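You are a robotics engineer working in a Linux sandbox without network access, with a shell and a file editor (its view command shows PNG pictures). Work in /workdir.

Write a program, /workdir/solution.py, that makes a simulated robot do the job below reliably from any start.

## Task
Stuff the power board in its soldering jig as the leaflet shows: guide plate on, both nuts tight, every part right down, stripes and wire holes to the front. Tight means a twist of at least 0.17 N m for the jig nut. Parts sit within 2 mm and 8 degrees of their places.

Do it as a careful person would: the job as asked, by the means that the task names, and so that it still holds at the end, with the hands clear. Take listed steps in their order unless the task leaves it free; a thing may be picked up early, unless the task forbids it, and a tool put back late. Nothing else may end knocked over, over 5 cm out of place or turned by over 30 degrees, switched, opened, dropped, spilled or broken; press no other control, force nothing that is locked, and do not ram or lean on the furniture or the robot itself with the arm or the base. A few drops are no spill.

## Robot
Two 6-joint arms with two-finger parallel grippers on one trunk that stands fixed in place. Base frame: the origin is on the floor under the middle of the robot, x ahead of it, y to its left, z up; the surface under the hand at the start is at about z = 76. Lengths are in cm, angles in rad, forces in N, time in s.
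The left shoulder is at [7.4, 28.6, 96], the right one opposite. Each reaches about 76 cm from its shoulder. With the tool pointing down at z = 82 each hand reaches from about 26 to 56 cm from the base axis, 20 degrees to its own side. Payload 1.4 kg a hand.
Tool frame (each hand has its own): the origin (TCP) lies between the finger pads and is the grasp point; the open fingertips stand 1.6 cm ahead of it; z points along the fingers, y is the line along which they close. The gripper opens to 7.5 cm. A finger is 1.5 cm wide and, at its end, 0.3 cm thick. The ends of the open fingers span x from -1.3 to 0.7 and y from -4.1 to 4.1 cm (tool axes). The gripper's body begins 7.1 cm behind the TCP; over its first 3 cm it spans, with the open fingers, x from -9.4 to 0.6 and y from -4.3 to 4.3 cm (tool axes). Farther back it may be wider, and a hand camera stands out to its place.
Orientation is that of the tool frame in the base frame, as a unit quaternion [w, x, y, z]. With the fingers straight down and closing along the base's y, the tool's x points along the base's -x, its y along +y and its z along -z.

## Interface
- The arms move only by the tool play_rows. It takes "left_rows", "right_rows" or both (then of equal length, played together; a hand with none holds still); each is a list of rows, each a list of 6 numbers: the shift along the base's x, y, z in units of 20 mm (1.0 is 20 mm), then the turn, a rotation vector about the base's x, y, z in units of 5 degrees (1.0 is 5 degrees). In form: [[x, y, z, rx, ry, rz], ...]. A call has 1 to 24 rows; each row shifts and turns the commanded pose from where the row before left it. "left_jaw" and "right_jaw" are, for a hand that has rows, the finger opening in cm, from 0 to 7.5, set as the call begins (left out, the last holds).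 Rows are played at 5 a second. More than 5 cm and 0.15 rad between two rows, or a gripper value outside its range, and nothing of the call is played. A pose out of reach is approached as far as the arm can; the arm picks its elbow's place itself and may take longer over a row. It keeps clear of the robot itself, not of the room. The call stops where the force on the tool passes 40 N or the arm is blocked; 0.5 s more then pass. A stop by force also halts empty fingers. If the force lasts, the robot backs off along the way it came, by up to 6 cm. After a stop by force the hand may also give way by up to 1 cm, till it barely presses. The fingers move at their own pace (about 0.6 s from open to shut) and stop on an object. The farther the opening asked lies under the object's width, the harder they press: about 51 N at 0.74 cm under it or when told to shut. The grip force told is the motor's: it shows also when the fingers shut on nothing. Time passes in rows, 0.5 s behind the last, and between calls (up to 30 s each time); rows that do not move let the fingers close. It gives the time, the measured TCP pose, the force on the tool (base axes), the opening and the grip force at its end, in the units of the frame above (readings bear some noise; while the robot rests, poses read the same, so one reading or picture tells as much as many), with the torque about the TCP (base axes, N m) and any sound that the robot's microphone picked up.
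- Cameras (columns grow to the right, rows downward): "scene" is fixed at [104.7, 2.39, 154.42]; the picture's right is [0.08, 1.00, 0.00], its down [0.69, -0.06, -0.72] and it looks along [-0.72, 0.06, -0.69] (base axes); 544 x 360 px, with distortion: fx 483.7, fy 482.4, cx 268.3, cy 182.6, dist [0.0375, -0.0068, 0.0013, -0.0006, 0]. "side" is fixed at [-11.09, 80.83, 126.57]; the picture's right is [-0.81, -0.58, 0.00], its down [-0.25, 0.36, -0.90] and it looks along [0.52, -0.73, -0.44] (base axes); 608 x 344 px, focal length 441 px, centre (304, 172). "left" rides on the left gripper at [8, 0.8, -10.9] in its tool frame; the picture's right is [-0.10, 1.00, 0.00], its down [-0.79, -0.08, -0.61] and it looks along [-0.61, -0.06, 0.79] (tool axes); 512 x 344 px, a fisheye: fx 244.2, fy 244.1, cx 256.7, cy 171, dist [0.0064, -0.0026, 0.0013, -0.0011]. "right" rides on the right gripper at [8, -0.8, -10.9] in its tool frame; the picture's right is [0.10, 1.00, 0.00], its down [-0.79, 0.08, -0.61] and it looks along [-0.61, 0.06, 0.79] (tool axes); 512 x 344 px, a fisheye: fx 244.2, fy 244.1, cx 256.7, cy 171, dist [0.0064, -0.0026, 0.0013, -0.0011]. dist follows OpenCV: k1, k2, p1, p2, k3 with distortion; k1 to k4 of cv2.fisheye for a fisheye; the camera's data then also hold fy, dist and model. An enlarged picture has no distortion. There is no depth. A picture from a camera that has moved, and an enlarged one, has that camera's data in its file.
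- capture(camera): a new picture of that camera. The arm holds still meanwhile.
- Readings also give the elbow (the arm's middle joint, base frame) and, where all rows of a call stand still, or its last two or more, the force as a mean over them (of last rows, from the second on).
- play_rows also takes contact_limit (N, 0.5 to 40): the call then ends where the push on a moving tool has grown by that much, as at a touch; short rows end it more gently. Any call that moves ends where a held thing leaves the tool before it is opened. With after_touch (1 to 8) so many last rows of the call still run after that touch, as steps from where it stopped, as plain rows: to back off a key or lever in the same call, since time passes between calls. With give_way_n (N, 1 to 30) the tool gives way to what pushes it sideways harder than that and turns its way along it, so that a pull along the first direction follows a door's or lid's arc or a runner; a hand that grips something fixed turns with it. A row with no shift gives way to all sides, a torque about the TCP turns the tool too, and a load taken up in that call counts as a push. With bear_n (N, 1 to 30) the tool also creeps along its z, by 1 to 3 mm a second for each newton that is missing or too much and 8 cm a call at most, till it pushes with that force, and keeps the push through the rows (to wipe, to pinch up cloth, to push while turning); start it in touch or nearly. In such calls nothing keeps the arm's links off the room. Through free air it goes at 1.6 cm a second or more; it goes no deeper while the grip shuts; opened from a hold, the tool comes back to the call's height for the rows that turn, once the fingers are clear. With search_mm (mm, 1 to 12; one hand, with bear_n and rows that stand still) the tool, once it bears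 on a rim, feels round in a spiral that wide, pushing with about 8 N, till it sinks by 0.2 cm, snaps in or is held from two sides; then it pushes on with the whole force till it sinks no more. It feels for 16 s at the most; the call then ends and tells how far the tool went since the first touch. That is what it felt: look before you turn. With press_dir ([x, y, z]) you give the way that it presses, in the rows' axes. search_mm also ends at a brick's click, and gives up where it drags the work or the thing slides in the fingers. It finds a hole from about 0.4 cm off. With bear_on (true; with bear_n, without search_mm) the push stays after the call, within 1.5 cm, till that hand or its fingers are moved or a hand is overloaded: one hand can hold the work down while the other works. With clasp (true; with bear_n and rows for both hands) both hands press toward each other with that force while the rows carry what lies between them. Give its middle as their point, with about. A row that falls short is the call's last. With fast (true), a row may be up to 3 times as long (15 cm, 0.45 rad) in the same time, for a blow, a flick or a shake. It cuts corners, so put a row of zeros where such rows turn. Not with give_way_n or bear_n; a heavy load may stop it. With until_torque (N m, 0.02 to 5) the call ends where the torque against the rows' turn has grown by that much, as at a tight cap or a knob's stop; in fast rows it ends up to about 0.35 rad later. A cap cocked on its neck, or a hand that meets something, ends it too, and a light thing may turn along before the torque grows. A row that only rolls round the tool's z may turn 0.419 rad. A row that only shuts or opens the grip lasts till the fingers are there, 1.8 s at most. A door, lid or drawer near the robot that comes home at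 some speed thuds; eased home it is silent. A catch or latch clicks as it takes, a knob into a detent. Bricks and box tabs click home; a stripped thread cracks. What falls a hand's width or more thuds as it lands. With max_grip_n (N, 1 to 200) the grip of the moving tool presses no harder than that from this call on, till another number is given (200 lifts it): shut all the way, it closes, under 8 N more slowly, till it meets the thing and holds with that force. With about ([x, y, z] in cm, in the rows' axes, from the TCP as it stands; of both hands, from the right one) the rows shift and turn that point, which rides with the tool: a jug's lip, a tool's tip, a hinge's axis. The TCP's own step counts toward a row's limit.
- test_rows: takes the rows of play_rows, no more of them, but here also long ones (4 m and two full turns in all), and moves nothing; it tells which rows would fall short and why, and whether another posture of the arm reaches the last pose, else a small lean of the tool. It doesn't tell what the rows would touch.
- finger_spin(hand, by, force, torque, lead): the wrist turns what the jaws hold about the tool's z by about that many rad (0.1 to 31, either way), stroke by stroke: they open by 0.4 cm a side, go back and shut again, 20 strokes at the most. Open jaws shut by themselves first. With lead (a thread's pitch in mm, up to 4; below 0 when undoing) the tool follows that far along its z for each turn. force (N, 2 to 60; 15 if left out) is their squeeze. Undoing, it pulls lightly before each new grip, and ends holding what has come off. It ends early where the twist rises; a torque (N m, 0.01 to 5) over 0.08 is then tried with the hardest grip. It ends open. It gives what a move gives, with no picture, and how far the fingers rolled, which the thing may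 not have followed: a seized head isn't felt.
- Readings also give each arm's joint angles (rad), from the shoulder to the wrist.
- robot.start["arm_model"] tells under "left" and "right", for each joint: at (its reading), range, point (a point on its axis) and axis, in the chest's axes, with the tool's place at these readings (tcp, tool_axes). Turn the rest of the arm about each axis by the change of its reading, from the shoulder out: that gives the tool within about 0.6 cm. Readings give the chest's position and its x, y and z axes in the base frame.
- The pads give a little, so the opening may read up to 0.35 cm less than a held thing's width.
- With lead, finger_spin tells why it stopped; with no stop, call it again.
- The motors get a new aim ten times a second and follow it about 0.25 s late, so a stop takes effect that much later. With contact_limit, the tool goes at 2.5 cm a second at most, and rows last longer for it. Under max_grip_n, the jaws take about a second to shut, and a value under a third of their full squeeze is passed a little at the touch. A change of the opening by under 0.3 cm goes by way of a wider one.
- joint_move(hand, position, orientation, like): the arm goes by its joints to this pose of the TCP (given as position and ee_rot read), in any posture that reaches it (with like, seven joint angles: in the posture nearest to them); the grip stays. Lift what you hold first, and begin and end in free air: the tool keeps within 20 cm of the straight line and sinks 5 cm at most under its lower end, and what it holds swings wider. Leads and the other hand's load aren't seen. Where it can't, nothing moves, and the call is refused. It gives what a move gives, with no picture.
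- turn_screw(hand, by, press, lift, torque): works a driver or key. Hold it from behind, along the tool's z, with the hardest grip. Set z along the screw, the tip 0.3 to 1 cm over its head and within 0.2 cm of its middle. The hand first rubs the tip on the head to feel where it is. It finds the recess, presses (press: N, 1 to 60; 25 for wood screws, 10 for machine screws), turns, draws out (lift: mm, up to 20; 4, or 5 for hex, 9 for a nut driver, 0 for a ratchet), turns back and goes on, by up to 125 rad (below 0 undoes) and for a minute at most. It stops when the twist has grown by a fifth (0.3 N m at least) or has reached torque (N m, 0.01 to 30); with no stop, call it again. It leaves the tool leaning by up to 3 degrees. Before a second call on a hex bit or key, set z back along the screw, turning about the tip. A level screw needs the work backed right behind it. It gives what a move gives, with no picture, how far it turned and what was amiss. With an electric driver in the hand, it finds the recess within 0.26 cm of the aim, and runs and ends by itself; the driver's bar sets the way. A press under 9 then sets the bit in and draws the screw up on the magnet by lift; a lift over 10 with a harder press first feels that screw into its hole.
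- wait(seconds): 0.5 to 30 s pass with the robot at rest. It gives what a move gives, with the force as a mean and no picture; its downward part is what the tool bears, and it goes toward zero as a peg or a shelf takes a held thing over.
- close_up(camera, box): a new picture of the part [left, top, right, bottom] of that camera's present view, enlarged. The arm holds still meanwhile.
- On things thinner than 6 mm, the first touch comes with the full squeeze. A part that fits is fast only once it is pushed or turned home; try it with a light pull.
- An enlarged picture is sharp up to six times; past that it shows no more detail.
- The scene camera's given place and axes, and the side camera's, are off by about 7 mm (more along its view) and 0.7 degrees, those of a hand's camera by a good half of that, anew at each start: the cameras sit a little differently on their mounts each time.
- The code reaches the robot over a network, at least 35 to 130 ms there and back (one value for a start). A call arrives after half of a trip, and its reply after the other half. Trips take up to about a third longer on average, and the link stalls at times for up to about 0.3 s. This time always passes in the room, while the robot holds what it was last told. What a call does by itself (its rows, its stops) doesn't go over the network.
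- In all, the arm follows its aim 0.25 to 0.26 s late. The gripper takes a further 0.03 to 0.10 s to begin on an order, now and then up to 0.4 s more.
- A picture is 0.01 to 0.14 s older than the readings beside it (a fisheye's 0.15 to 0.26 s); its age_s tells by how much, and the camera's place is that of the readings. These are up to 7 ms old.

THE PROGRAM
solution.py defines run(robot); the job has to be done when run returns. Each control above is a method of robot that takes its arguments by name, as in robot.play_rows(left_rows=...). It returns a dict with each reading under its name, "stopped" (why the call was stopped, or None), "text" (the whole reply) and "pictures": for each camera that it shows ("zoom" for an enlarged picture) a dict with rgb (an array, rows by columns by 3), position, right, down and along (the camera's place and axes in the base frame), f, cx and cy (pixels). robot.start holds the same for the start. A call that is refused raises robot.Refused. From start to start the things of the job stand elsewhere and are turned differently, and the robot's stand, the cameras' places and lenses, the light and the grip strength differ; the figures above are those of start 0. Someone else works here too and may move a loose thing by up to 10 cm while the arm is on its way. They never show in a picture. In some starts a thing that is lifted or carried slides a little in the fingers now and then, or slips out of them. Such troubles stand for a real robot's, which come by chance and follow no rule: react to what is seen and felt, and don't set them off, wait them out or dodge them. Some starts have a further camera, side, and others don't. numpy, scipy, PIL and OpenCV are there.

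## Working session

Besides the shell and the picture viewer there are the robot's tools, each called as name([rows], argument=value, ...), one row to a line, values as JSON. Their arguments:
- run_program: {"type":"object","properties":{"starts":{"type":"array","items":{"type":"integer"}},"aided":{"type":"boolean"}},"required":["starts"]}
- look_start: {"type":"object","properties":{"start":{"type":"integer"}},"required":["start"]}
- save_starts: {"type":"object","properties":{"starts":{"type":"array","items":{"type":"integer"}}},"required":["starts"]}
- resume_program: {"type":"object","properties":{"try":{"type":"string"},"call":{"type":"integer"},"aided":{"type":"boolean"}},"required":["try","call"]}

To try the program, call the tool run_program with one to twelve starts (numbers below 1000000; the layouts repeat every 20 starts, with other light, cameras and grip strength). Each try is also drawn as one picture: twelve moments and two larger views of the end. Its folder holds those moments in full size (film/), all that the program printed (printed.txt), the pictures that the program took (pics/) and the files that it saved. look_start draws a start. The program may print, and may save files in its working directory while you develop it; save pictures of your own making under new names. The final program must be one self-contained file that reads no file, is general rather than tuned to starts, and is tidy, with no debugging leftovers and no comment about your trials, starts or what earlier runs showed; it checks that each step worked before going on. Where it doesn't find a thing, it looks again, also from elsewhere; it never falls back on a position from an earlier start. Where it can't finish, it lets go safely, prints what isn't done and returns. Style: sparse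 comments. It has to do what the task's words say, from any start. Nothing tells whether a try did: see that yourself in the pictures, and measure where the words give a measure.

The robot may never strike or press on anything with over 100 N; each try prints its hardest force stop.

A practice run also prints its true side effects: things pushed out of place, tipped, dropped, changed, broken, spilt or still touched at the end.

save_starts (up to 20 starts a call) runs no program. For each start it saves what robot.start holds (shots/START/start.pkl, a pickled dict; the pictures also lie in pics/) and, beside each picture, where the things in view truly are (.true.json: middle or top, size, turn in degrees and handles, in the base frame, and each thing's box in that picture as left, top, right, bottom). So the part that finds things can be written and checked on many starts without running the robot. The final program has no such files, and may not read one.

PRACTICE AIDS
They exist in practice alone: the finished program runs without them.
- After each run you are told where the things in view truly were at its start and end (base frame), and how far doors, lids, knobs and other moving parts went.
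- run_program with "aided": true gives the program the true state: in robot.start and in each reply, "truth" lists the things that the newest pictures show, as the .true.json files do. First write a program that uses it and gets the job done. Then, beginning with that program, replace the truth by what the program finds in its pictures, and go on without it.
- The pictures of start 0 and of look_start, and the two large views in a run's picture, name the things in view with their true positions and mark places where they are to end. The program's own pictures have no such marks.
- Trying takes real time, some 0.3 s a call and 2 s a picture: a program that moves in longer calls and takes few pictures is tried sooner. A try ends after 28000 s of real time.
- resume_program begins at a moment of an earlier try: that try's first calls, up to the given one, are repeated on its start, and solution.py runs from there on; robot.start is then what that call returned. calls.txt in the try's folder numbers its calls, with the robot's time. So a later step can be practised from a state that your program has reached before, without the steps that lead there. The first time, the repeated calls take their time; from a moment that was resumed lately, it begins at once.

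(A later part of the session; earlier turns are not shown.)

run_program(starts=[58,59,60,61,62,63,64,65,66,67,68,69])

```text
start 58: the program ran to its end; ended at 1158 s after 808 calls; force stops 0; side effects: none; picture: runs/032_start58/film.png
truly, at the start (base frame, cm): bare power board middle [45.2, 30.5, 79.0], turned 0.0 degrees; guide plate middle [45.2, 45.5, 78.9], turned 0.0 degrees; transformer middle [52.4, -8.4, 78.8], turned -90.0 degrees; ring choke middle [52.4, -15.2, 78.9], turned -90.0 degrees; large capacitor middle [52.4, -21.6, 79.0], turned -90.0 degrees; large capacitor middle [52.4, -27.6, 79.0], turned -90.0 degrees; small capacitor middle [47.2, -21.6, 78.5], turned -90.0 degrees; small capacitor middle [47.2, -27.6, 78.5], turned -90.0 degrees; film capacitor middle [47.0, -8.4, 78.3], turned -90.0 degrees; film capacitor middle [47.0, -14.8, 78.3], turned -90.0 degrees; relay middle [42.2, -8.4, 78.3], turned -90.0 degrees; relay middle [42.2, -14.8, 78.3], turned -90.0 degrees; relay middle [42.2, -21.6, 78.3], turned -90.0 degrees; relay middle [42.2, -27.6, 78.3], turned -90.0 degrees; three-way terminal middle [37.6, -14.8, 78.3], turned -90.0 degrees; three-way terminal middle [37.6, -21.6, 78.3], turned -90.0 degrees
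truly, at the end (base frame, cm): bare power board middle [46.4, 10.0, 80.2], turned -90.0 degrees; guide plate middle [46.3, 10.0, 80.6], turned -90.0 degrees; transformer middle [50.3, 17.3, 80.4], turned -90.0 degrees; ring choke middle [51.2, 12.1, 80.4], turned -90.0 degrees; large capacitor middle [50.8, 7.0, 80.6], turned -89.0 degrees; large capacitor middle [50.8, 2.6, 80.6], turned -90.0 degrees; small capacitor middle [47.3, 5.6, 80.1], turned -89.0 degrees; small capacitor middle [47.3, 2.2, 80.1], turned -89.0 degrees; film capacitor middle [46.9, 18.0, 79.9], turned -91.0 degrees; film capacitor middle [46.9, 14.3, 79.9], turned -90.0 degrees; relay middle [44.1, 18.1, 79.9], turned -90.0 degrees; relay middle [44.1, 14.5, 79.9], turned -91.0 degrees; relay middle [44.1, 5.6, 79.9], turned -90.0 degrees; relay middle [44.1, 2.0, 79.9], turned -90.0 degrees; three-way terminal middle [41.2, 12.5, 79.9], turned -90.0 degrees; three-way terminal middle [41.2, 7.6, 79.9], turned -90.0 degrees
The board is stuffed.

start 59: the program ran to its end; ended at 1618 s after 1063 calls; force stops 1, the hardest at 40 N; side effects: none; picture: runs/032_start59/film.png
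truly, at the start (base frame, cm): bare power board middle [45.2, 30.5, 79.0], turned 0.0 degrees; guide plate middle [45.2, 45.5, 78.9], turned 0.0 degrees; transformer middle [52.4, -8.4, 78.8], turned -90.0 degrees; ring choke middle [52.4, -15.2, 78.9], turned -90.0 degrees; large capacitor middle [52.4, -21.6, 79.0], turned -90.0 degrees; large capacitor middle [52.4, -27.6, 79.0], turned -90.0 degrees; small capacitor middle [47.2, -21.6, 78.5], turned -90.0 degrees; small capacitor middle [47.2, -27.6, 78.5], turned -90.0 degrees; film capacitor middle [47.0, -8.4, 78.3], turned -90.0 degrees; film capacitor middle [47.0, -14.8, 78.3], turned -90.0 degrees; relay middle [42.2, -8.4, 78.3], turned -90.0 degrees; relay middle [42.2, -14.8, 78.3], turned -90.0 degrees; relay middle [42.2, -21.6, 78.3], turned -90.0 degrees; relay middle [42.2, -27.6, 78.3], turned -90.0 degrees; three-way terminal middle [37.6, -14.8, 78.3], turned -90.0 degrees; three-way terminal middle [37.6, -21.6, 78.3], turned -90.0 degrees
truly, at the end (base frame, cm): bare power board middle [46.5, 10.0, 80.2], turned -90.0 degrees; guide plate middle [46.4, 10.1, 80.6], turned -90.0 degrees; transformer middle [52.5, -8.3, 78.8], turned -90.0 degrees; ring choke middle [52.5, -15.1, 78.9], turned -90.0 degrees; large capacitor middle [52.5, -21.5, 79.0], turned -90.0 degrees; large capacitor middle [52.5, -27.5, 79.0], turned -90.0 degrees; small capacitor middle [47.3, -21.5, 78.5], turned -90.0 degrees; small capacitor middle [47.3, -27.5, 78.5], turned -90.0 degrees; film capacitor middle [47.1, -8.3, 78.3], turned -90.0 degrees; film capacitor middle [47.1, -14.7, 78.3], turned -90.0 degrees; relay middle [42.3, -8.3, 78.3], turned -90.0 degrees; relay middle [42.3, -14.7, 78.3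], turned -90.0 degrees; relay middle [42.3, -21.5, 78.3], turned -90.0 degrees; relay middle [42.3, -27.5, 78.3], turned -90.0 degrees; three-way terminal middle [37.7, -14.7, 78.3], turned -90.0 degrees; three-way terminal middle [37.7, -21.5, 78.3], turned -90.0 degrees
Trying again: the nut slipped in the fingers
Trying again: the nut won't start on its stud
Trying again: the nut won't start on its stud
Trying again: the nut won't start on its stud
Trying again: the nut won't start on its stud
Stopped: the nut won't start on its stud
Not done: nut, nut, two-way terminal, three-way terminal, three-way terminal, three-way terminal, relay, relay, relay, relay, small capacitor, small capacitor, film capacitor, film capacitor, ring choke, transformer, large capacitor, large capacitor

start 60: the program ran to its end; ended at 1213 s after 775 calls; force stops 0; side effects: none; picture: runs/032_start60/film.png
truly, at the start (base frame, cm): bare power board middle [45.2, 30.5, 79.0], turned 0.0 degrees; guide plate middle [45.2, 45.5, 78.9], turned 0.0 degrees; transformer middle [52.4, -8.4, 78.8], turned -90.0 degrees; ring choke middle [52.4, -15.2, 78.9], turned -90.0 degrees; large capacitor middle [52.4, -21.6, 79.0], turned -90.0 degrees; large capacitor middle [52.4, -27.6, 79.0], turned -90.0 degrees; small capacitor middle [47.2, -21.6, 78.5], turned -90.0 degrees; small capacitor middle [47.2, -27.6, 78.5], turned -90.0 degrees; film capacitor middle [47.0, -8.4, 78.3], turned -90.0 degrees; film capacitor middle [47.0, -14.8, 78.3], turned -90.0 degrees; relay middle [42.2, -8.4, 78.3], turned -90.0 degrees; relay middle [42.2, -14.8, 78.3], turned -90.0 degrees; relay middle [42.2, -21.6, 78.3], turned -90.0 degrees; relay middle [42.2, -27.6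, 78.3], turned -90.0 degrees; three-way terminal middle [37.6, -14.8, 78.3], turned -90.0 degrees; three-way terminal middle [37.6, -21.6, 78.3], turned -90.0 degrees
truly, at the end (base frame, cm): bare power board middle [46.4, 10.0, 80.2], turned -90.0 degrees; guide plate middle [46.4, 10.0, 80.6], turned -90.0 degrees; transformer middle [50.4, 17.3, 80.4], turned -90.0 degrees; ring choke middle [51.2, 12.0, 80.4], turned -90.0 degrees; large capacitor middle [50.9, 7.0, 80.6], turned -90.0 degrees; large capacitor middle [50.9, 2.6, 80.6], turned -89.0 degrees; small capacitor middle [47.4, 5.6, 80.1], turned -90.0 degrees; small capacitor middle [47.4, 2.2, 80.1], turned -89.0 degrees; film capacitor middle [47.0, 18.1, 79.9], turned -90.0 degrees; film capacitor middle [47.0, 14.3, 79.9], turned -91.0 degrees; relay middle [44.2, 18.1, 79.9], turned -90.0 degrees; relay middle [44.2, 14.5, 79.9], turned -90.0 degrees; relay middle [44.2, 5.6, 79.9], turned -90.0 degrees; relay middle [44.2, 2.0, 79.9], turned -90.0 degrees; three-way terminal middle [41.3, 12.4, 79.9], turned -90.0 degrees; three-way terminal middle [41.3, 7.6, 79.9], turned -90.0 degrees
The board is stuffed.

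start 61: the program ran to its end; ended at 1107 s after 758 calls; force stops 0; side effects: none; picture: runs/032_start61/film.png
truly, at the start (base frame, cm): bare power board middle [45.2, 30.5, 79.0], turned 0.0 degrees; guide plate middle [45.2, 45.5, 78.9], turned 0.0 degrees; transformer middle [52.4, -8.4, 78.8], turned -90.0 degrees; ring choke middle [52.4, -15.2, 78.9], turned -90.0 degrees; large capacitor middle [52.4, -21.6, 79.0], turned -90.0 degrees; large capacitor middle [52.4, -27.6, 79.0], turned -90.0 degrees; small capacitor middle [47.2, -21.6, 78.5], turned -90.0 degrees; small capacitor middle [47.2, -27.6, 78.5], turned -90.0 degrees; film capacitor middle [47.0, -8.4, 78.3], turned -90.0 degrees; film capacitor middle [47.0, -14.8, 78.3], turned -90.0 degrees; relay middle [42.2, -8.4, 78.3], turned -90.0 degrees; relay middle [42.2, -14.8, 78.3], turned -90.0 degrees; relay middle [42.2, -21.6, 78.3], turned -90.0 degrees; relay middle [42.2, -27.6, 78.3], turned -90.0 degrees; three-way terminal middle [37.6, -14.8, 78.3], turned -90.0 degrees; three-way terminal middle [37.6, -21.6, 78.3], turned -90.0 degrees
truly, at the end (base frame, cm): bare power board middle [46.4, 10.0, 80.2], turned -90.0 degrees; guide plate middle [46.4, 10.0, 80.6], turned -90.0 degrees; transformer middle [50.4, 17.2, 80.4], turned -91.0 degrees; ring choke middle [51.1, 11.9, 80.4], turned -90.0 degrees; large capacitor middle [50.9, 6.9, 80.6], turned -89.0 degrees; large capacitor middle [50.8, 2.5, 80.6], turned -89.0 degrees; small capacitor middle [47.3, 5.5, 80.1], turned -87.0 degrees; small capacitor middle [47.3, 2.1, 80.1], turned -89.0 degrees; film capacitor middle [47.0, 18.0, 79.9], turned -90.0 degrees; film capacitor middle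 [47.0, 14.2, 79.9], turned -89.0 degrees; relay middle [44.2, 18.0, 79.9], turned -90.0 degrees; relay middle [44.2, 14.4, 79.9], turned -90.0 degrees; relay middle [44.2, 5.6, 79.9], turned -89.0 degrees; relay middle [44.1, 2.0, 79.9], turned -90.0 degrees; three-way terminal middle [41.3, 12.4, 79.9], turned -90.0 degrees; three-way terminal middle [41.3, 7.6, 79.9], turned -90.0 degrees
Trying again: a nut isn't where it was
The board is stuffed.

start 62: the program ran to its end; ended at 1160 s after 817 calls; force stops 0; side effects: none; picture: runs/032_start62/film.png
truly, at the start (base frame, cm): bare power board middle [45.2, 30.5, 79.0], turned 0.0 degrees; guide plate middle [45.2, 45.5, 78.9], turned 0.0 degrees; transformer middle [52.4, -8.4, 78.8], turned -90.0 degrees; ring choke middle [52.4, -15.2, 78.9], turned -90.0 degrees; large capacitor middle [52.4, -21.6, 79.0], turned -90.0 degrees; large capacitor middle [52.4, -27.6, 79.0], turned -90.0 degrees; small capacitor middle [47.2, -21.6, 78.5], turned -90.0 degrees; small capacitor middle [47.2, -27.6, 78.5], turned -90.0 degrees; film capacitor middle [47.0, -8.4, 78.3], turned -90.0 degrees; film capacitor middle [47.0, -14.8, 78.3], turned -90.0 degrees; relay middle [42.2, -8.4, 78.3], turned -90.0 degrees; relay middle [42.2, -14.8, 78.3], turned -90.0 degrees; relay middle [42.2, -21.6, 78.3], turned -90.0 degrees; relay middle [42.2, -27.6, 78.3], turned -90.0 degrees; three-way terminal middle [37.6, -14.8, 78.3], turned -90.0 degrees; three-way terminal middle [37.6, -21.6, 78.3], turned -90.0 degrees
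truly, at the end (base frame, cm): bare power board middle [46.4, 10.0, 80.2], turned -90.0 degrees; guide plate middle [46.3, 10.0, 80.6], turned -90.0 degrees; transformer middle [50.3, 17.3, 80.4], turned -90.0 degrees; ring choke middle [51.1, 12.0, 80.4], turned -91.0 degrees; large capacitor middle [50.8, 7.0, 80.6], turned -90.0 degrees; large capacitor middle [50.8, 2.6, 80.6], turned -90.0 degrees; small capacitor middle [47.3, 5.6, 80.1], turned -91.0 degrees; small capacitor middle [47.3, 2.2, 80.1], turned -89.0 degrees; film capacitor middle [46.9, 18.0, 79.9], turned -90.0 degrees; film capacitor middle [46.9, 14.3, 79.9], turned -91.0 degrees; relay middle [44.1, 18.1, 79.9], turned -90.0 degrees; relay middle [44.1, 14.5, 79.9], turned -90.0 degrees; relay middle [44.1, 5.6, 79.9], turned -90.0 degrees; relay middle [44.1, 2.0, 79.9], turned -90.0 degrees; three-way terminal middle [41.2, 12.5, 79.9], turned -90.0 degrees; three-way terminal middle [41.2, 7.7, 79.9], turned -90.0 degrees
Trying again: the hand didn't get round the three-way terminal
The board is stuffed.

start 63: the program ran to its end; ended at 1222 s after 821 calls; force stops 0; side effects: none; picture: runs/032_start63/film.png
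truly, at the start (base frame, cm): bare power board middle [45.2, 30.5, 79.0], turned 0.0 degrees; guide plate middle [45.2, 45.5, 78.9], turned 0.0 degrees; transformer middle [52.4, -8.4, 78.8], turned -90.0 degrees; ring choke middle [52.4, -15.2, 78.9], turned -90.0 degrees; large capacitor middle [52.4, -21.6, 79.0], turned -90.0 degrees; large capacitor middle [52.4, -27.6, 79.0], turned -90.0 degrees; small capacitor middle [47.2, -21.6, 78.5], turned -90.0 degrees; small capacitor middle [47.2, -27.6, 78.5], turned -90.0 degrees; film capacitor middle [47.0, -8.4, 78.3], turned -90.0 degrees; film capacitor middle [47.0, -14.8, 78.3], turned -90.0 degrees; relay middle [42.2, -8.4, 78.3], turned -90.0 degrees; relay middle [42.2, -14.8, 78.3], turned -90.0 degrees; relay middle [42.2, -21.6, 78.3], turned -90.0 degrees; relay middle [42.2, -27.6, 78.3], turned -90.0 degrees; three-way terminal middle [37.6, -14.8, 78.3], turned -90.0 degrees; three-way terminal middle [37.6, -21.6, 78.3], turned -90.0 degrees
truly, at the end (base frame, cm): bare power board middle [46.4, 10.0, 80.2], turned -90.0 degrees; guide plate middle [46.3, 10.0, 80.6], turned -90.0 degrees; transformer middle [50.3, 17.3, 80.4], turned -90.0 degrees; ring choke middle [51.2, 12.1, 80.4], turned -90.0 degrees; large capacitor middle [50.8, 2.6, 80.6], turned -89.0 degrees; large capacitor middle [50.8, 7.0, 80.6], turned -90.0 degrees; small capacitor middle [47.3, 5.6, 80.1], turned -89.0 degrees; small capacitor middle [47.3, 2.2, 80.1], turned -90.0 degrees; film capacitor middle [46.9, 18.0, 79.9], turned -90.0 degrees; film capacitor middle [46.9, 14.2, 79.9], turned -92.0 degrees; relay middle [44.1, 18.1, 79.9], turned -90.0 degrees; relay middle [44.1, 14.5, 79.9], turned -90.0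 degrees; relay middle [44.1, 5.6, 79.9], turned -90.0 degrees; relay middle [44.1, 2.0, 79.9], turned -90.0 degrees; three-way terminal middle [41.2, 12.5, 79.9], turned -90.0 degrees; three-way terminal middle [41.2, 7.6, 79.9], turned -90.0 degrees
The board is stuffed.

start 64: the program ran to its end; ended at 1175 s after 812 calls; force stops 0; side effects: none; picture: runs/032_start64/film.png
truly, at the start (base frame, cm): bare power board middle [45.2, 30.5, 79.0], turned 0.0 degrees; guide plate middle [45.2, 45.5, 78.9], turned 0.0 degrees; transformer middle [52.4, -8.4, 78.8], turned -90.0 degrees; ring choke middle [52.4, -15.2, 78.9], turned -90.0 degrees; large capacitor middle [52.4, -21.6, 79.0], turned -90.0 degrees; large capacitor middle [52.4, -27.6, 79.0], turned -90.0 degrees; small capacitor middle [47.2, -21.6, 78.5], turned -90.0 degrees; small capacitor middle [47.2, -27.6, 78.5], turned -90.0 degrees; film capacitor middle [47.0, -8.4, 78.3], turned -90.0 degrees; film capacitor middle [47.0, -14.8, 78.3], turned -90.0 degrees; relay middle [42.2, -8.4, 78.3], turned -90.0 degrees; relay middle [42.2, -14.8, 78.3], turned -90.0 degrees; relay middle [42.2, -21.6, 78.3], turned -90.0 degrees; relay middle [42.2, -27.6, 78.3], turned -90.0 degrees; three-way terminal middle [37.6, -14.8, 78.3], turned -90.0 degrees; three-way terminal middle [37.6, -21.6, 78.3], turned -90.0 degrees
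truly, at the end (base frame, cm): bare power board middle [46.4, 10.0, 80.2], turned -90.0 degrees; guide plate middle [46.4, 10.0, 80.6], turned -90.0 degrees; transformer middle [50.4, 17.2, 80.4], turned -90.0 degrees; ring choke middle [51.2, 12.0, 80.4], turned -90.0 degrees; large capacitor middle [50.8, 6.9, 80.6], turned -88.0 degrees; large capacitor middle [50.8, 2.5, 80.6], turned -90.0 degrees; small capacitor middle [47.3, 5.6, 80.1], turned -91.0 degrees; small capacitor middle [47.3, 2.1, 80.1], turned -89.0 degrees; film capacitor middle [47.0, 18.0, 79.9], turned -91.0 degrees; film capacitor middle [47.0, 14.2, 79.9], turned -89.0 degrees; relay middle [44.2, 18.0, 79.9], turned -90.0 degrees; relay middle [44.2, 14.4, 79.9], turned -90.0 degrees; relay middle [44.1, 5.6, 79.9], turned -90.0 degrees; relay middle [44.1, 2.0, 79.9], turned -90.0 degrees; three-way terminal middle [41.2, 12.4, 79.9], turned -90.0 degrees; three-way terminal middle [41.2, 7.6, 79.9], turned -90.0 degrees
The board is stuffed.

start 65: the program ran to its end; ended at 1198 s after 810 calls; force stops 0; side effects: none; picture: runs/032_start65/film.png
truly, at the start (base frame, cm): bare power board middle [45.2, 30.5, 79.0], turned 0.0 degrees; guide plate middle [45.2, 45.5, 78.9], turned 0.0 degrees; transformer middle [52.4, -8.4, 78.8], turned -90.0 degrees; ring choke middle [52.4, -15.2, 78.9], turned -90.0 degrees; large capacitor middle [52.4, -21.6, 79.0], turned -90.0 degrees; large capacitor middle [52.4, -27.6, 79.0], turned -90.0 degrees; small capacitor middle [47.2, -21.6, 78.5], turned -90.0 degrees; small capacitor middle [47.2, -27.6, 78.5], turned -90.0 degrees; film capacitor middle [47.0, -8.4, 78.3], turned -90.0 degrees; film capacitor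 middle [47.0, -14.8, 78.3], turned -90.0 degrees; relay middle [42.2, -8.4, 78.3], turned -90.0 degrees; relay middle [42.2, -14.8, 78.3], turned -90.0 degrees; relay middle [42.2, -21.6, 78.3], turned -90.0 degrees; relay middle [42.2, -27.6, 78.3], turned -90.0 degrees; three-way terminal middle [37.6, -14.8, 78.3], turned -90.0 degrees; three-way terminal middle [37.6, -21.6, 78.3], turned -90.0 degrees
truly, at the end (base frame, cm): bare power board middle [46.4, 10.0, 80.2], turned -90.0 degrees; guide plate middle [46.3, 10.0, 80.6], turned -90.0 degrees; transformer middle [50.3, 17.2, 80.4], turned -90.0 degrees; ring choke middle [51.2, 12.0, 80.4], turned -91.0 degrees; large capacitor middle [50.8, 7.0, 80.6], turned -90.0 degrees; large capacitor middle [50.8, 2.6, 80.6], turned -90.0 degrees; small capacitor middle [47.4, 5.6, 80.1], turned -87.0 degrees; small capacitor middle [47.3, 2.2, 80.1], turned -90.0 degrees; film capacitor middle [47.0, 18.0, 79.9], turned -90.0 degrees; film capacitor middle [47.0, 14.2, 79.9], turned -88.0 degrees; relay middle [44.2, 18.1, 79.9], turned -90.0 degrees; relay middle [44.2, 14.5, 79.9], turned -90.0 degrees; relay middle [44.2, 5.7, 79.9], turned -90.0 degrees; relay middle [44.1, 2.0, 79.9], turned -89.0 degrees; three-way terminal middle [41.2, 7.7, 79.9], turned -90.0 degrees; three-way terminal middle [41.3, 12.5, 79.9], turned -91.0 degrees
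Trying again: the guide plate slipped in the fingers
Trying again: the guide plate slipped in the fingers
Trying again: the guide plate isn't where it was
The board is stuffed.

start 66: the program ran to its end; ended at 1088 s after 748 calls; force stops 0; side effects: none; picture: runs/032_start66/film.png
truly, at the start (base frame, cm): bare power board middle [45.2, 30.5, 79.0], turned 0.0 degrees; guide plate middle [45.2, 45.5, 78.9], turned 0.0 degrees; transformer middle [52.4, -8.4, 78.8], turned -90.0 degrees; ring choke middle [52.4, -15.2, 78.9], turned -90.0 degrees; large capacitor middle [52.4, -21.6, 79.0], turned -90.0 degrees; large capacitor middle [52.4, -27.6, 79.0], turned -90.0 degrees; small capacitor middle [47.2, -21.6, 78.5], turned -90.0 degrees; small capacitor middle [47.2, -27.6, 78.5], turned -90.0 degrees; film capacitor middle [47.0, -8.4, 78.3], turned -90.0 degrees; film capacitor middle [47.0, -14.8, 78.3], turned -90.0 degrees; relay middle [42.2, -8.4, 78.3], turned -90.0 degrees; relay middle [42.2, -14.8, 78.3], turned -90.0 degrees; relay middle [42.2, -21.6, 78.3], turned -90.0 degrees; relay middle [42.2, -27.6, 78.3], turned -90.0 degrees; three-way terminal middle [37.6, -14.8, 78.3], turned -90.0 degrees; three-way terminal middle [37.6, -21.6, 78.3], turned -90.0 degrees
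truly, at the end (base frame, cm): bare power board middle [46.4, 10.0, 80.2], turned -90.0 degrees; guide plate middle [46.4, 10.0, 80.6], turned -90.0 degrees; transformer middle [50.4, 17.2, 80.4], turned -90.0 degrees; ring choke middle [51.2, 11.9, 80.4], turned -91.0 degrees; large capacitor middle [50.8, 6.9, 80.6], turned -90.0 degrees; large capacitor middle [50.8, 2.5, 80.6], turned -90.0 degrees; small capacitor middle [47.3, 5.5, 80.1], turned -89.0 degrees; small capacitor middle [47.3, 2.1, 80.1], turned -90.0 degrees; film capacitor middle [47.0, 18.0, 79.9], turned -91.0 degrees; film capacitor middle [47.0, 14.2, 79.9], turned -90.0 degrees; relay middle [44.2, 18.0, 79.9], turned -90.0 degrees; relay middle [44.2, 14.4, 79.9], turned -90.0 degrees; relay middle [44.1, 5.5, 79.9], turned -90.0 degrees; relay middle [44.1, 2.0, 79.9], turned -90.0 degrees; three-way terminal middle [41.3, 12.4, 79.9], turned -90.0 degrees; three-way terminal middle [41.2, 7.6, 79.9], turned -90.0 degrees
The board is stuffed.

start 67: the program ran to its end; ended at 1116 s after 771 calls; force stops 0; side effects: none; picture: runs/032_start67/film.png
truly, at the start (base frame, cm): bare power board middle [45.2, 30.5, 79.0], turned 0.0 degrees; guide plate middle [45.2, 45.5, 78.9], turned 0.0 degrees; transformer middle [52.4, -8.4, 78.8], turned -90.0 degrees; ring choke middle [52.4, -15.2, 78.9], turned -90.0 degrees; large capacitor middle [52.4, -21.6, 79.0], turned -90.0 degrees; large capacitor middle [52.4, -27.6, 79.0], turned -90.0 degrees; small capacitor middle [47.2, -21.6, 78.5], turned -90.0 degrees; small capacitor middle [47.2, -27.6, 78.5], turned -90.0 degrees; film capacitor middle [47.0, -8.4, 78.3], turned -90.0 degrees; film capacitor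 middle [47.0, -14.8, 78.3], turned -90.0 degrees; relay middle [42.2, -8.4, 78.3], turned -90.0 degrees; relay middle [42.2, -14.8, 78.3], turned -90.0 degrees; relay middle [42.2, -21.6, 78.3], turned -90.0 degrees; relay middle [42.2, -27.6, 78.3], turned -90.0 degrees; three-way terminal middle [37.6, -14.8, 78.3], turned -90.0 degrees; three-way terminal middle [37.6, -21.6, 78.3], turned -90.0 degrees
truly, at the end (base frame, cm): bare power board middle [46.4, 10.0, 80.2], turned -90.0 degrees; guide plate middle [46.3, 10.0, 80.6], turned -90.0 degrees; transformer middle [50.3, 17.3, 80.4], turned -90.0 degrees; ring choke middle [51.2, 12.0, 80.4], turned -90.0 degrees; large capacitor middle [50.8, 2.6, 80.6], turned -90.0 degrees; large capacitor middle [50.8, 7.0, 80.6], turned -89.0 degrees; small capacitor middle [47.3, 2.2, 80.1], turned -89.0 degrees; small capacitor middle [47.3, 5.6, 80.1], turned -90.0 degrees; film capacitor middle [46.9, 18.0, 79.9], turned -90.0 degrees; film capacitor middle [46.9, 14.3, 79.9], turned -90.0 degrees; relay middle [44.1, 18.1, 79.9], turned -90.0 degrees; relay middle [44.1, 14.5, 79.9], turned -90.0 degrees; relay middle [44.1, 5.6, 79.9], turned -89.0 degrees; relay middle [44.1, 2.0, 79.9], turned -90.0 degrees; three-way terminal middle [41.2, 12.5, 79.9], turned -90.0 degrees; three-way terminal middle [41.2, 7.6, 79.9], turned -90.0 degrees
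The board is stuffed.

start 68: the program ran to its end; ended at 1277 s after 840 calls; force stops 0; side effects: none; picture: runs/032_start68/film.png
truly, at the start (base frame, cm): bare power board middle [45.2, 30.5, 79.0], turned 0.0 degrees; guide plate middle [45.2, 45.5, 78.9], turned 0.0 degrees; transformer middle [52.4, -8.4, 78.8], turned -90.0 degrees; ring choke middle [52.4, -15.2, 78.9], turned -90.0 degrees; large capacitor middle [52.4, -21.6, 79.0], turned -90.0 degrees; large capacitor middle [52.4, -27.6, 79.0], turned -90.0 degrees; small capacitor middle [47.2, -21.6, 78.5], turned -90.0 degrees; small capacitor middle [47.2, -27.6, 78.5], turned -90.0 degrees; film capacitor middle [47.0, -8.4, 78.3], turned -90.0 degrees; film capacitor middle [47.0, -14.8, 78.3], turned -90.0 degrees; relay middle [42.2, -8.4, 78.3], turned -90.0 degrees; relay middle [42.2, -14.8, 78.3], turned -90.0 degrees; relay middle [42.2, -21.6, 78.3], turned -90.0 degrees; relay middle [42.2, -27.6, 78.3], turned -90.0 degrees; three-way terminal middle [37.6, -14.8, 78.3], turned -90.0 degrees; three-way terminal middle [37.6, -21.6, 78.3], turned -90.0 degrees
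truly, at the end (base frame, cm): bare power board middle [46.4, 10.0, 80.2], turned -90.0 degrees; guide plate middle [46.3, 10.0, 80.6], turned -90.0 degrees; transformer middle [50.3, 17.2, 80.4], turned -90.0 degrees; ring choke middle [51.2, 12.0, 80.4], turned -90.0 degrees; large capacitor middle [50.8, 7.0, 80.6], turned -90.0 degrees; large capacitor middle [50.8, 2.6, 80.6], turned -90.0 degrees; small capacitor middle [47.3, 5.6, 80.1], turned -89.0 degrees; small capacitor middle [47.3, 2.2, 80.1], turned -89.0 degrees; film capacitor middle [46.9, 18.0, 79.9], turned -90.0 degrees; film capacitor middle [47.0, 14.2, 79.9], turned -90.0 degrees; relay middle [44.2, 18.0, 79.9], turned -89.0 degrees; relay middle [44.2, 14.5, 79.9], turned -90.0 degrees; relay middle [44.1, 5.6, 79.9], turned -90.0 degrees; relay middle [44.1, 2.0, 79.9], turned -90.0 degrees; three-way terminal middle [41.2, 12.5, 79.9], turned -90.0 degrees; three-way terminal middle [41.3, 7.7, 79.9], turned -90.0 degrees
The board is stuffed.

start 69: the program ran to its end; ended at 619 s after 415 calls; force stops 0; side effects: none; picture: runs/032_start69/film.png
truly, at the start (base frame, cm): bare power board middle [45.2, 30.5, 79.0], turned 0.0 degrees; guide plate middle [45.2, 45.5, 78.9], turned 0.0 degrees; transformer middle [52.4, -8.4, 78.8], turned -90.0 degrees; ring choke middle [52.4, -15.2, 78.9], turned -90.0 degrees; large capacitor middle [52.4, -21.6, 79.0], turned -90.0 degrees; large capacitor middle [52.4, -27.6, 79.0], turned -90.0 degrees; small capacitor middle [47.2, -21.6, 78.5], turned -90.0 degrees; small capacitor middle [47.2, -27.6, 78.5], turned -90.0 degrees; film capacitor middle [47.0, -8.4, 78.3], turned -90.0 degrees; film capacitor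 middle [47.0, -14.8, 78.3], turned -90.0 degrees; relay middle [42.2, -8.4, 78.3], turned -90.0 degrees; relay middle [42.2, -14.8, 78.3], turned -90.0 degrees; relay middle [42.2, -21.6, 78.3], turned -90.0 degrees; relay middle [42.2, -27.6, 78.3], turned -90.0 degrees; three-way terminal middle [37.6, -14.8, 78.3], turned -90.0 degrees; three-way terminal middle [37.6, -21.6, 78.3], turned -90.0 degrees
truly, at the end (base frame, cm): bare power board middle [46.4, 9.9, 80.2], turned -90.0 degrees; guide plate middle [46.4, 10.0, 80.6], turned -90.0 degrees; transformer middle [52.4, -8.4, 78.8], turned -90.0 degrees; ring choke middle [52.4, -15.2, 78.9], turned -90.0 degrees; large capacitor middle [52.4, -21.6, 79.0], turned -90.0 degrees; large capacitor middle [52.4, -27.6, 79.0], turned -90.0 degrees; small capacitor middle [47.2, -21.6, 78.5], turned -90.0 degrees; small capacitor middle [47.2, -27.6, 78.5], turned -90.0 degrees; film capacitor middle [47.0, -8.4, 78.3], turned -90.0 degrees; film capacitor middle [47.0, -14.8, 78.3], turned -90.0 degrees; relay middle [42.2, -8.4, 78.3], turned -90.0 degrees; relay middle [42.2, -14.8, 78.3], turned -90.0 degrees; relay middle [42.2, -21.6, 78.3], turned -90.0 degrees; relay middle [42.2, -27.6, 78.3], turned -90.0 degrees; three-way terminal middle [37.6, -14.8, 78.3], turned -90.0 degrees; three-way terminal middle [37.6, -21.6, 78.3], turned -90.0 degrees
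Trying again: the fingers missed the nut
Trying again: a nut isn't where it was
Trying again: a nut isn't where it was
Trying again: a nut isn't where it was
Trying again: a nut isn't where it was
Trying again: can't find a nut
Stopped: a nut isn't where it was
Not done: nut, two-way terminal, three-way terminal, three-way terminal, three-way terminal, relay, relay, relay, relay, small capacitor, small capacitor, film capacitor, film capacitor, ring choke, transformer, large capacitor, large capacitor
```

```bash
cd /workdir && cp solution.py solution_032.py && cp -r src src_v11 && ls runs/032_start59 && ls runs/032_start59/pics | wc -l && ls runs/032_start59/pics | head -8 && sed -n 1,5p runs/032_start59/calls.txt | cut -c1-300; sed -n 60,160p runs/032_start59/calls.txt | cut -c1-200
```

```text
calls.txt
film
film.png
pics
printed.txt
solution.py
562
000_left.json
000_left.png
000_right.json
000_right.png
000_scene.json
000_scene.png
000_side.json
000_side.png
1 3.0 s play_rows
2 5.2 s play_rows
3 5.3 s close_up
4 8.2 s play_rows
5 11.5 s play_rows
60 80.2 s play_rows
61 80.3 s close_up
62 82.1 s play_rows
63 83.8 s play_rows
64 85.7 s play_rows
65 89.5 s play_rows
66 89.6 s close_up
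67 91.0 s play_rows
68 92.1 s play_rows
69 92.2 s close_up
70 93.3 s play_rows
71 93.4 s close_up
72 96.0 s play_rows
73 99.8 s play_rows
74 103.6 s play_rows
75 103.7 s close_up
76 104.7 s play_rows
77 106.0 s play_rows
78 108.2 s play_rows
79 108.3 s close_up
80 111.6 s play_rows
81 116.2 s play_rows
82 116.3 s close_up
83 119.0 s play_rows
84 119.1 s close_up
85 121.9 s play_rows
86 122.0 s close_up
87 125.0 s play_rows
88 125.3 s close_up
89 129.9 s play_rows
90 133.6 s play_rows
91 133.7 s close_up
92 137.2 s play_rows
93 142.3 s play_rows
94 142.4 s close_up
95 143.6 s play_rows
96 143.7 s close_up
97 145.3 s play_rows
98 146.3 s play_rows
99 147.4 s play_rows
100 148.6 s play_rows
101 149.6 s play_rows
102 150.8 s play_rows
103 152.7 s play_rows
104 152.8 s close_up
105 156.2 s play_rows
106 156.3 s close_up
107 157.9 s play_rows
108 158.9 s play_rows
109 160.0 s play_rows
110 161.0 s play_rows
111 162.0 s play_rows
112 162.1 s close_up
113 164.2 s play_rows
114 167.5 s play_rows
115 172.9 s play_rows
116 173.8 s play_rows
117 177.8 s play_rows
118 181.4 s play_rows
119 181.5 s close_up
120 183.7 s play_rows
121 183.8 s close_up
122 186.2 s play_rows
123 186.3 s close_up
124 189.4 s play_rows
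125 189.5 s close_up
126 192.6 s play_rows
127 192.7 s close_up
128 195.9 s play_rows
129 196.0 s close_up
130 198.6 s play_rows
131 198.7 s close_up
132 201.8 s play_rows
133 206.1 s play_rows
134 206.2 s close_up
135 210.2 s play_rows
136 212.9 s play_rows
137 213.0 s close_up
138 215.7 s play_rows
139 215.8 s close_up
140 219.1 s play_rows
141 223.0 s play_rows
142 223.1 s close_up
143 227.0 s play_rows
144 229.7 s play_rows
145 229.7 s close_up
146 232.8 s play_rows
147 236.4 s play_rows
148 236.5 s close_up
149 239.1 s play_rows
150 239.2 s close_up
151 242.3 s play_rows
152 242.4 s close_up
153 245.8 s play_rows
154 246.0 s close_up
155 248.7 s play_rows
156 248.8 s close_up
157 251.3 s play_rows
158 251.4 s close_up
159 254.4 s play_rows
160 254.5 s close_up
```

View /workdir/runs/032_start59/film.png

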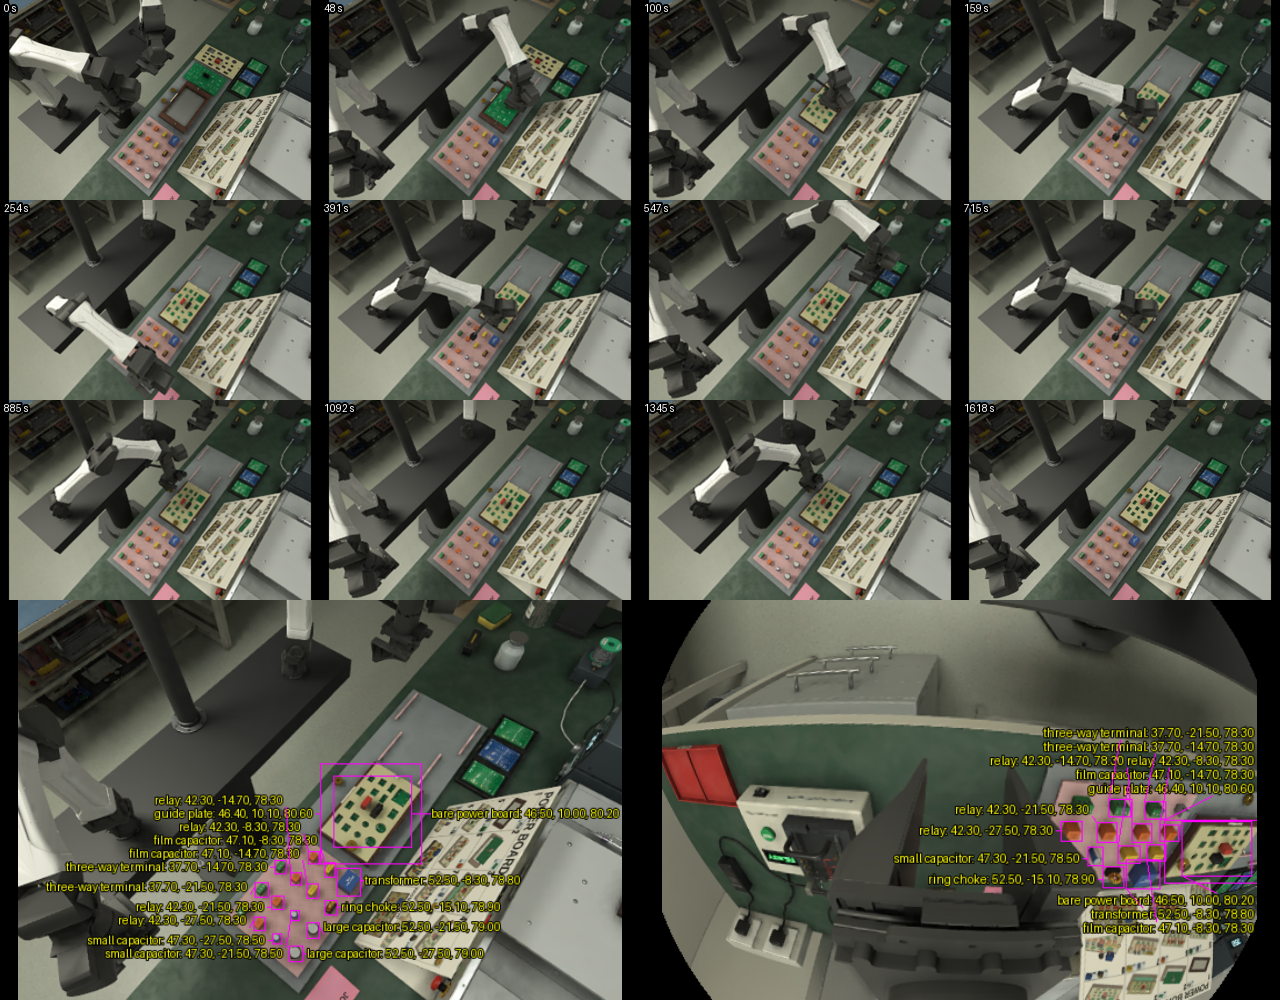

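View /workdir/runs/032_start69/film.png

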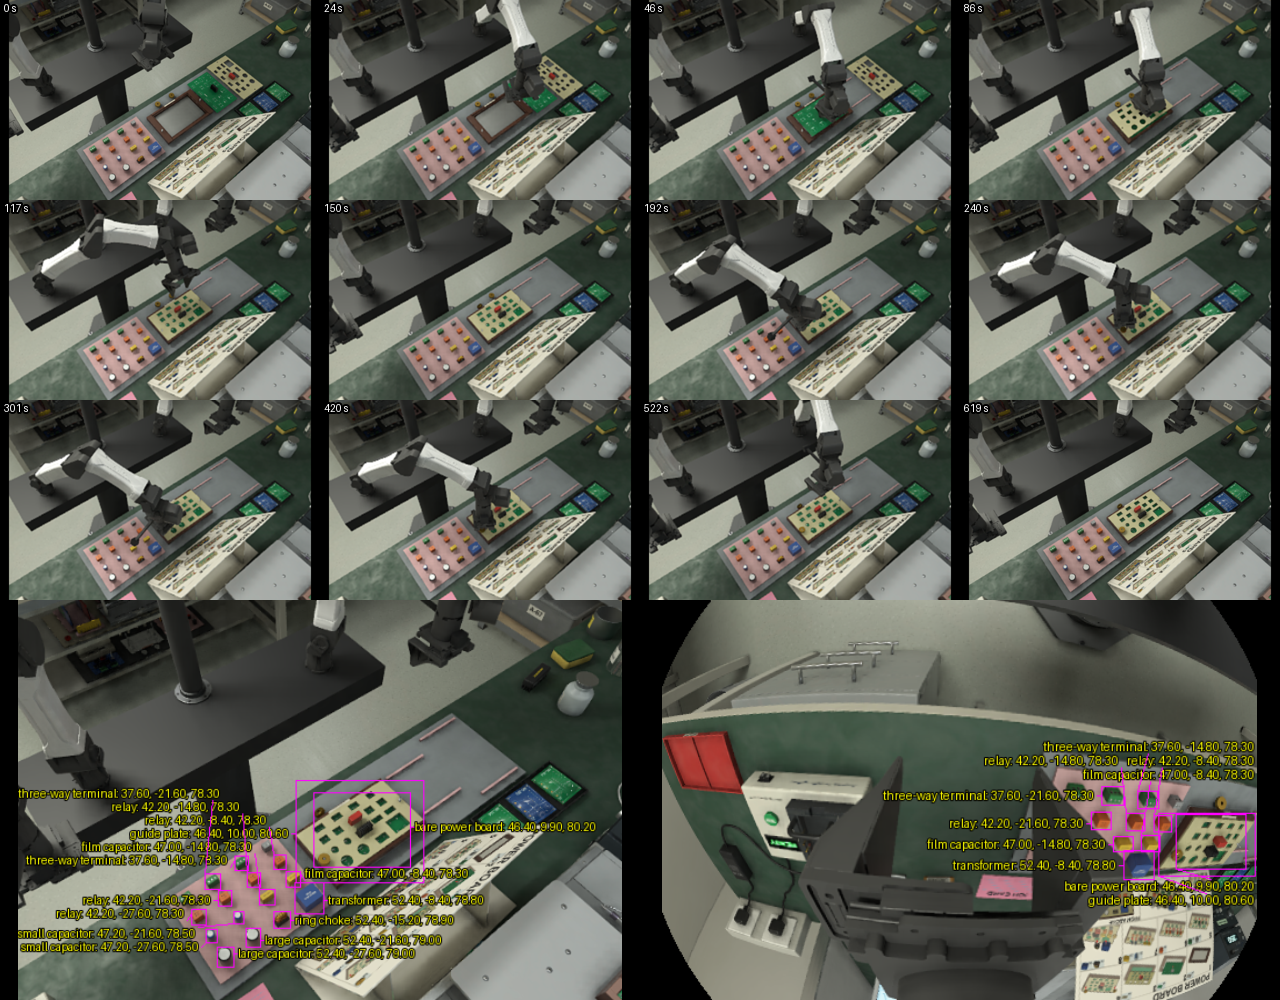

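```bash
cd /workdir && ls runs/032_start59/pics | grep png | sed -n 20,70p | tr '\n' ' '; echo; cat runs/032_start59/pics/$(ls runs/032_start59/pics | grep json | sed -n 30p); echo; cat > q1.py <<'E'
import sys,glob,cv2,numpy as np,re
run=sys.argv[1]; calls=[int(l.split()[0]) for l in open(f'runs/{run}/calls.txt') if 'close_up' in l]
files=sorted(glob.glob(f'runs/{run}/pics/*zoom.png'),key=lambda f:int(re.findall(r'(\d+)_zoom',f)[0]))
print(len(calls),len(files))
a,b=int(sys.argv[2]),int(sys.argv[3]); ims=[]
for c,f in zip(calls,files):
    if a<=c<=b:
        im=cv2.imread(f); im=cv2.resize(im,(420,380)); im=np.clip(im*1.5,0,255).astype(np.uint8); cv2.putText(im,'%d %s'%(c,f[-12:-9]),(4,16),0,0.55,(0,255,255),1); ims.append(im)
while len(ims)%4: ims.append(ims[0]*0)
cv2.imwrite('v/a.png',np.vstack([np.hstack(ims[i:i+4]) for i in range(0,len(ims),4)]))
E
python q1.py 032_start59 90 125
```

```text
054_zoom.png 058_zoom.png 064_zoom.png 066_zoom.png 069_zoom.png 071_zoom.png 074_zoom.png 080_zoom.png 084_zoom.png 086_zoom.png 091_zoom.png 096_zoom.png 1000_zoom.png 1002_zoom.png 1004_zoom.png 1006_zoom.png 1008_zoom.png 100_zoom.png 1010_zoom.png 1015_zoom.png 1017_zoom.png 1022_zoom.png 1027_zoom.png 1032_zoom.png 1037_zoom.png 103_zoom.png 1044_zoom.png 1049_zoom.png 1051_zoom.png 1059_zoom.png 105_zoom.png 1065_zoom.png 1072_zoom.png 1078_zoom.png 107_zoom.png 1081_zoom.png 1088_zoom.png 1091_zoom.png 1096_zoom.png 1104_zoom.png 1107_zoom.png 1110_zoom.png 1113_zoom.png 1117_zoom.png 112_zoom.png 116_zoom.png 118_zoom.png 127_zoom.png 129_zoom.png 136_zoom.png 145_zoom.png 
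{"position": [36.91, 10.9, 93.36], "right": [0.0811, 0.9967, 0.0034], "down": [0.8206, -0.0688, 0.5673], "along": [0.5658, -0.0432, -0.8235], "f": 220.4, "cx": 257.5, "cy": 296.1, "age_s": 0.201}
277 277
```

View /workdir/v/a.png

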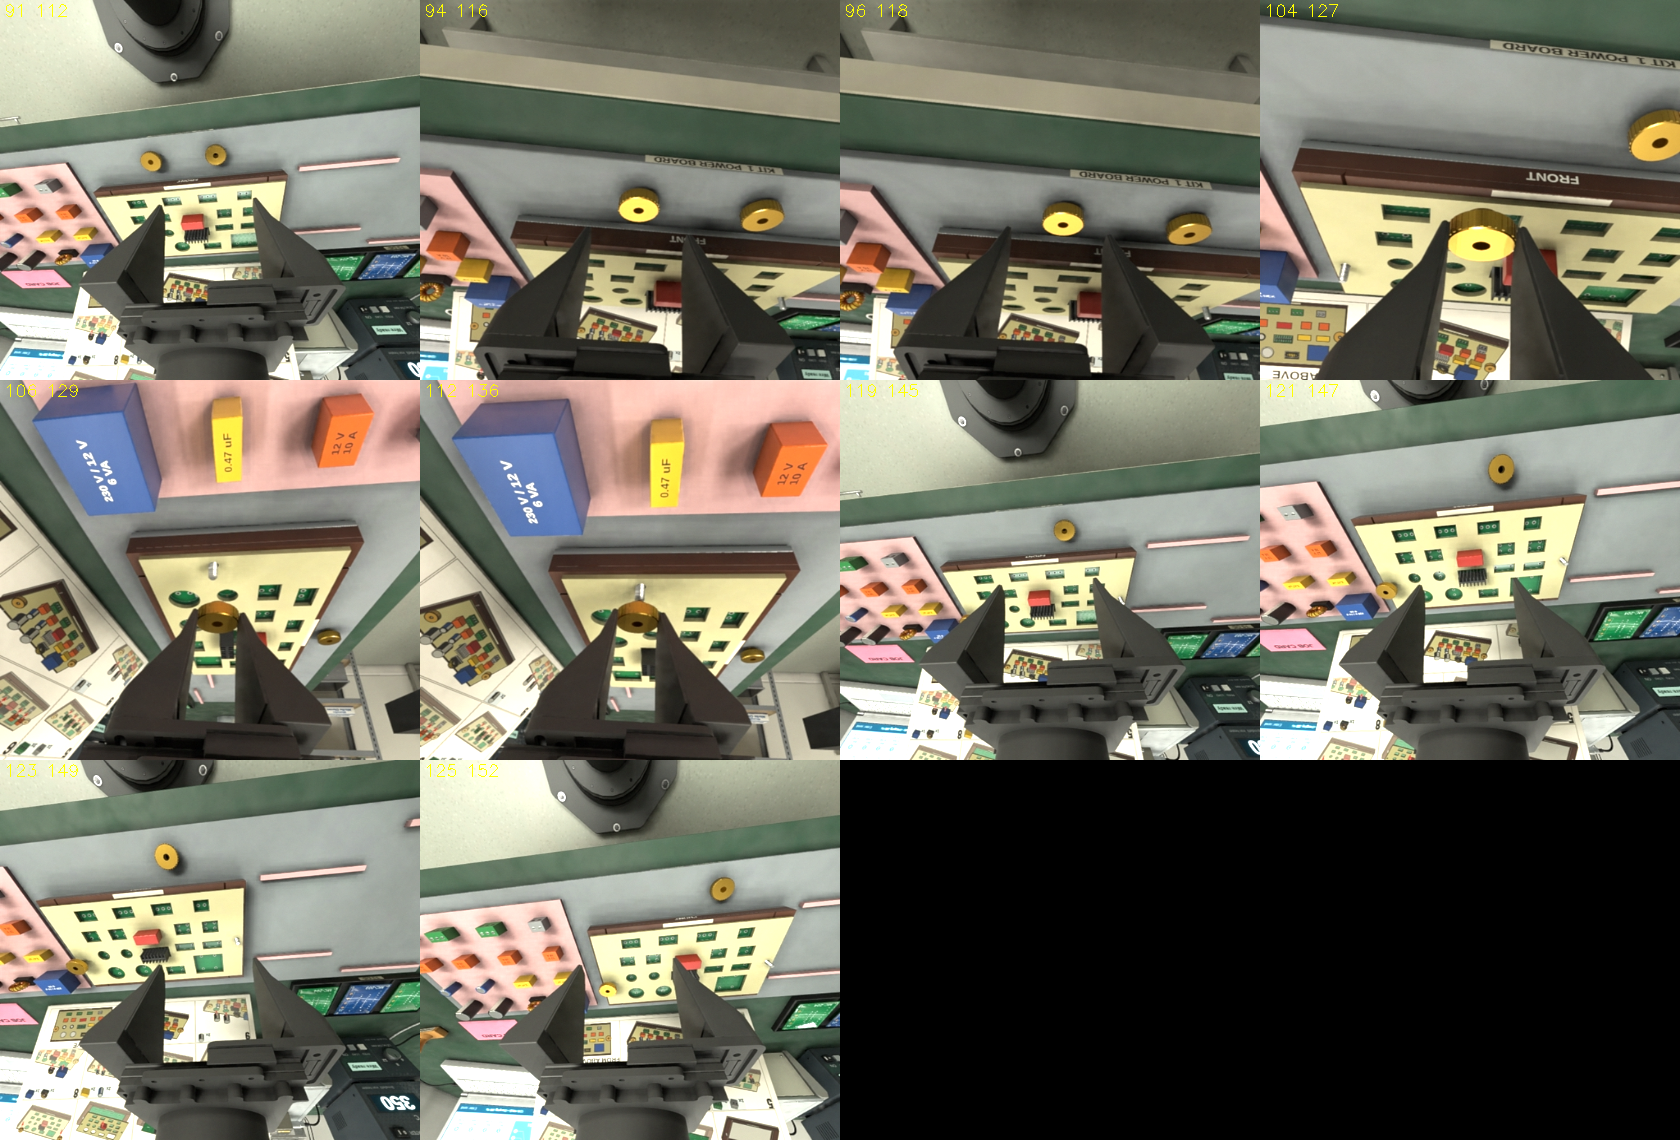

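```bash
cd /workdir && sed -n 255,345p runs/032_start69/calls.txt | tr '\n' ';'; python q1.py 032_start69 292 335
```

```text
255 368.8 s play_rows;256 369.8 s play_rows;257 372.8 s play_rows;258 373.8 s play_rows;259 376.4 s play_rows;260 376.4 s close_up;261 377.7 s play_rows;262 379.2 s play_rows;263 382.0 s play_rows;264 383.0 s play_rows;265 385.6 s play_rows;266 385.6 s close_up;267 386.7 s play_rows;268 388.4 s play_rows;269 391.2 s play_rows;270 392.2 s play_rows;271 394.8 s play_rows;272 394.9 s close_up;273 395.9 s play_rows;274 397.4 s play_rows;275 400.2 s play_rows;276 401.2 s play_rows;277 403.8 s play_rows;278 403.9 s close_up;279 404.9 s play_rows;280 406.4 s play_rows;281 409.2 s play_rows;282 410.2 s play_rows;283 412.8 s play_rows;284 412.9 s close_up;285 414.0 s play_rows;286 414.9 s play_rows;287 415.9 s play_rows;288 416.9 s play_rows;289 419.7 s play_rows;290 420.7 s play_rows;291 423.3 s play_rows;292 423.4 s close_up;293 424.5 s play_rows;294 425.5 s play_rows;295 426.5 s play_rows;296 428.1 s play_rows;297 433.4 s play_rows;298 437.0 s play_rows;299 438.0 s play_rows;300 440.6 s play_rows;301 440.6 s close_up;302 441.7 s play_rows;303 442.9 s play_rows;304 449.1 s play_rows;305 449.9 s play_rows;306 451.1 s play_rows;307 452.7 s play_rows;308 457.0 s play_rows;309 460.6 s play_rows;310 460.7 s close_up;311 462.9 s play_rows;312 462.9 s close_up;313 465.3 s play_rows;314 465.4 s close_up;315 468.3 s play_rows;316 468.4 s close_up;317 471.5 s play_rows;318 471.6 s close_up;319 472.9 s play_rows;320 473.0 s close_up;321 475.9 s play_rows;322 476.0 s close_up;323 478.3 s play_rows;324 478.4 s close_up;325 480.7 s play_rows;326 480.8 s close_up;327 483.8 s play_rows;328 483.9 s close_up;329 487.0 s play_rows;330 487.1 s close_up;331 488.2 s play_rows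;332 488.3 s close_up;333 491.3 s play_rows;334 491.3 s close_up;335 493.6 s play_rows;336 493.7 s close_up;337 496.1 s play_rows;338 496.2 s close_up;339 499.2 s play_rows;340 499.2 s close_up;341 502.4 s play_rows;342 502.5 s close_up;343 503.8 s play_rows;344 503.9 s close_up;345 506.8 s play_rows;122 122
```

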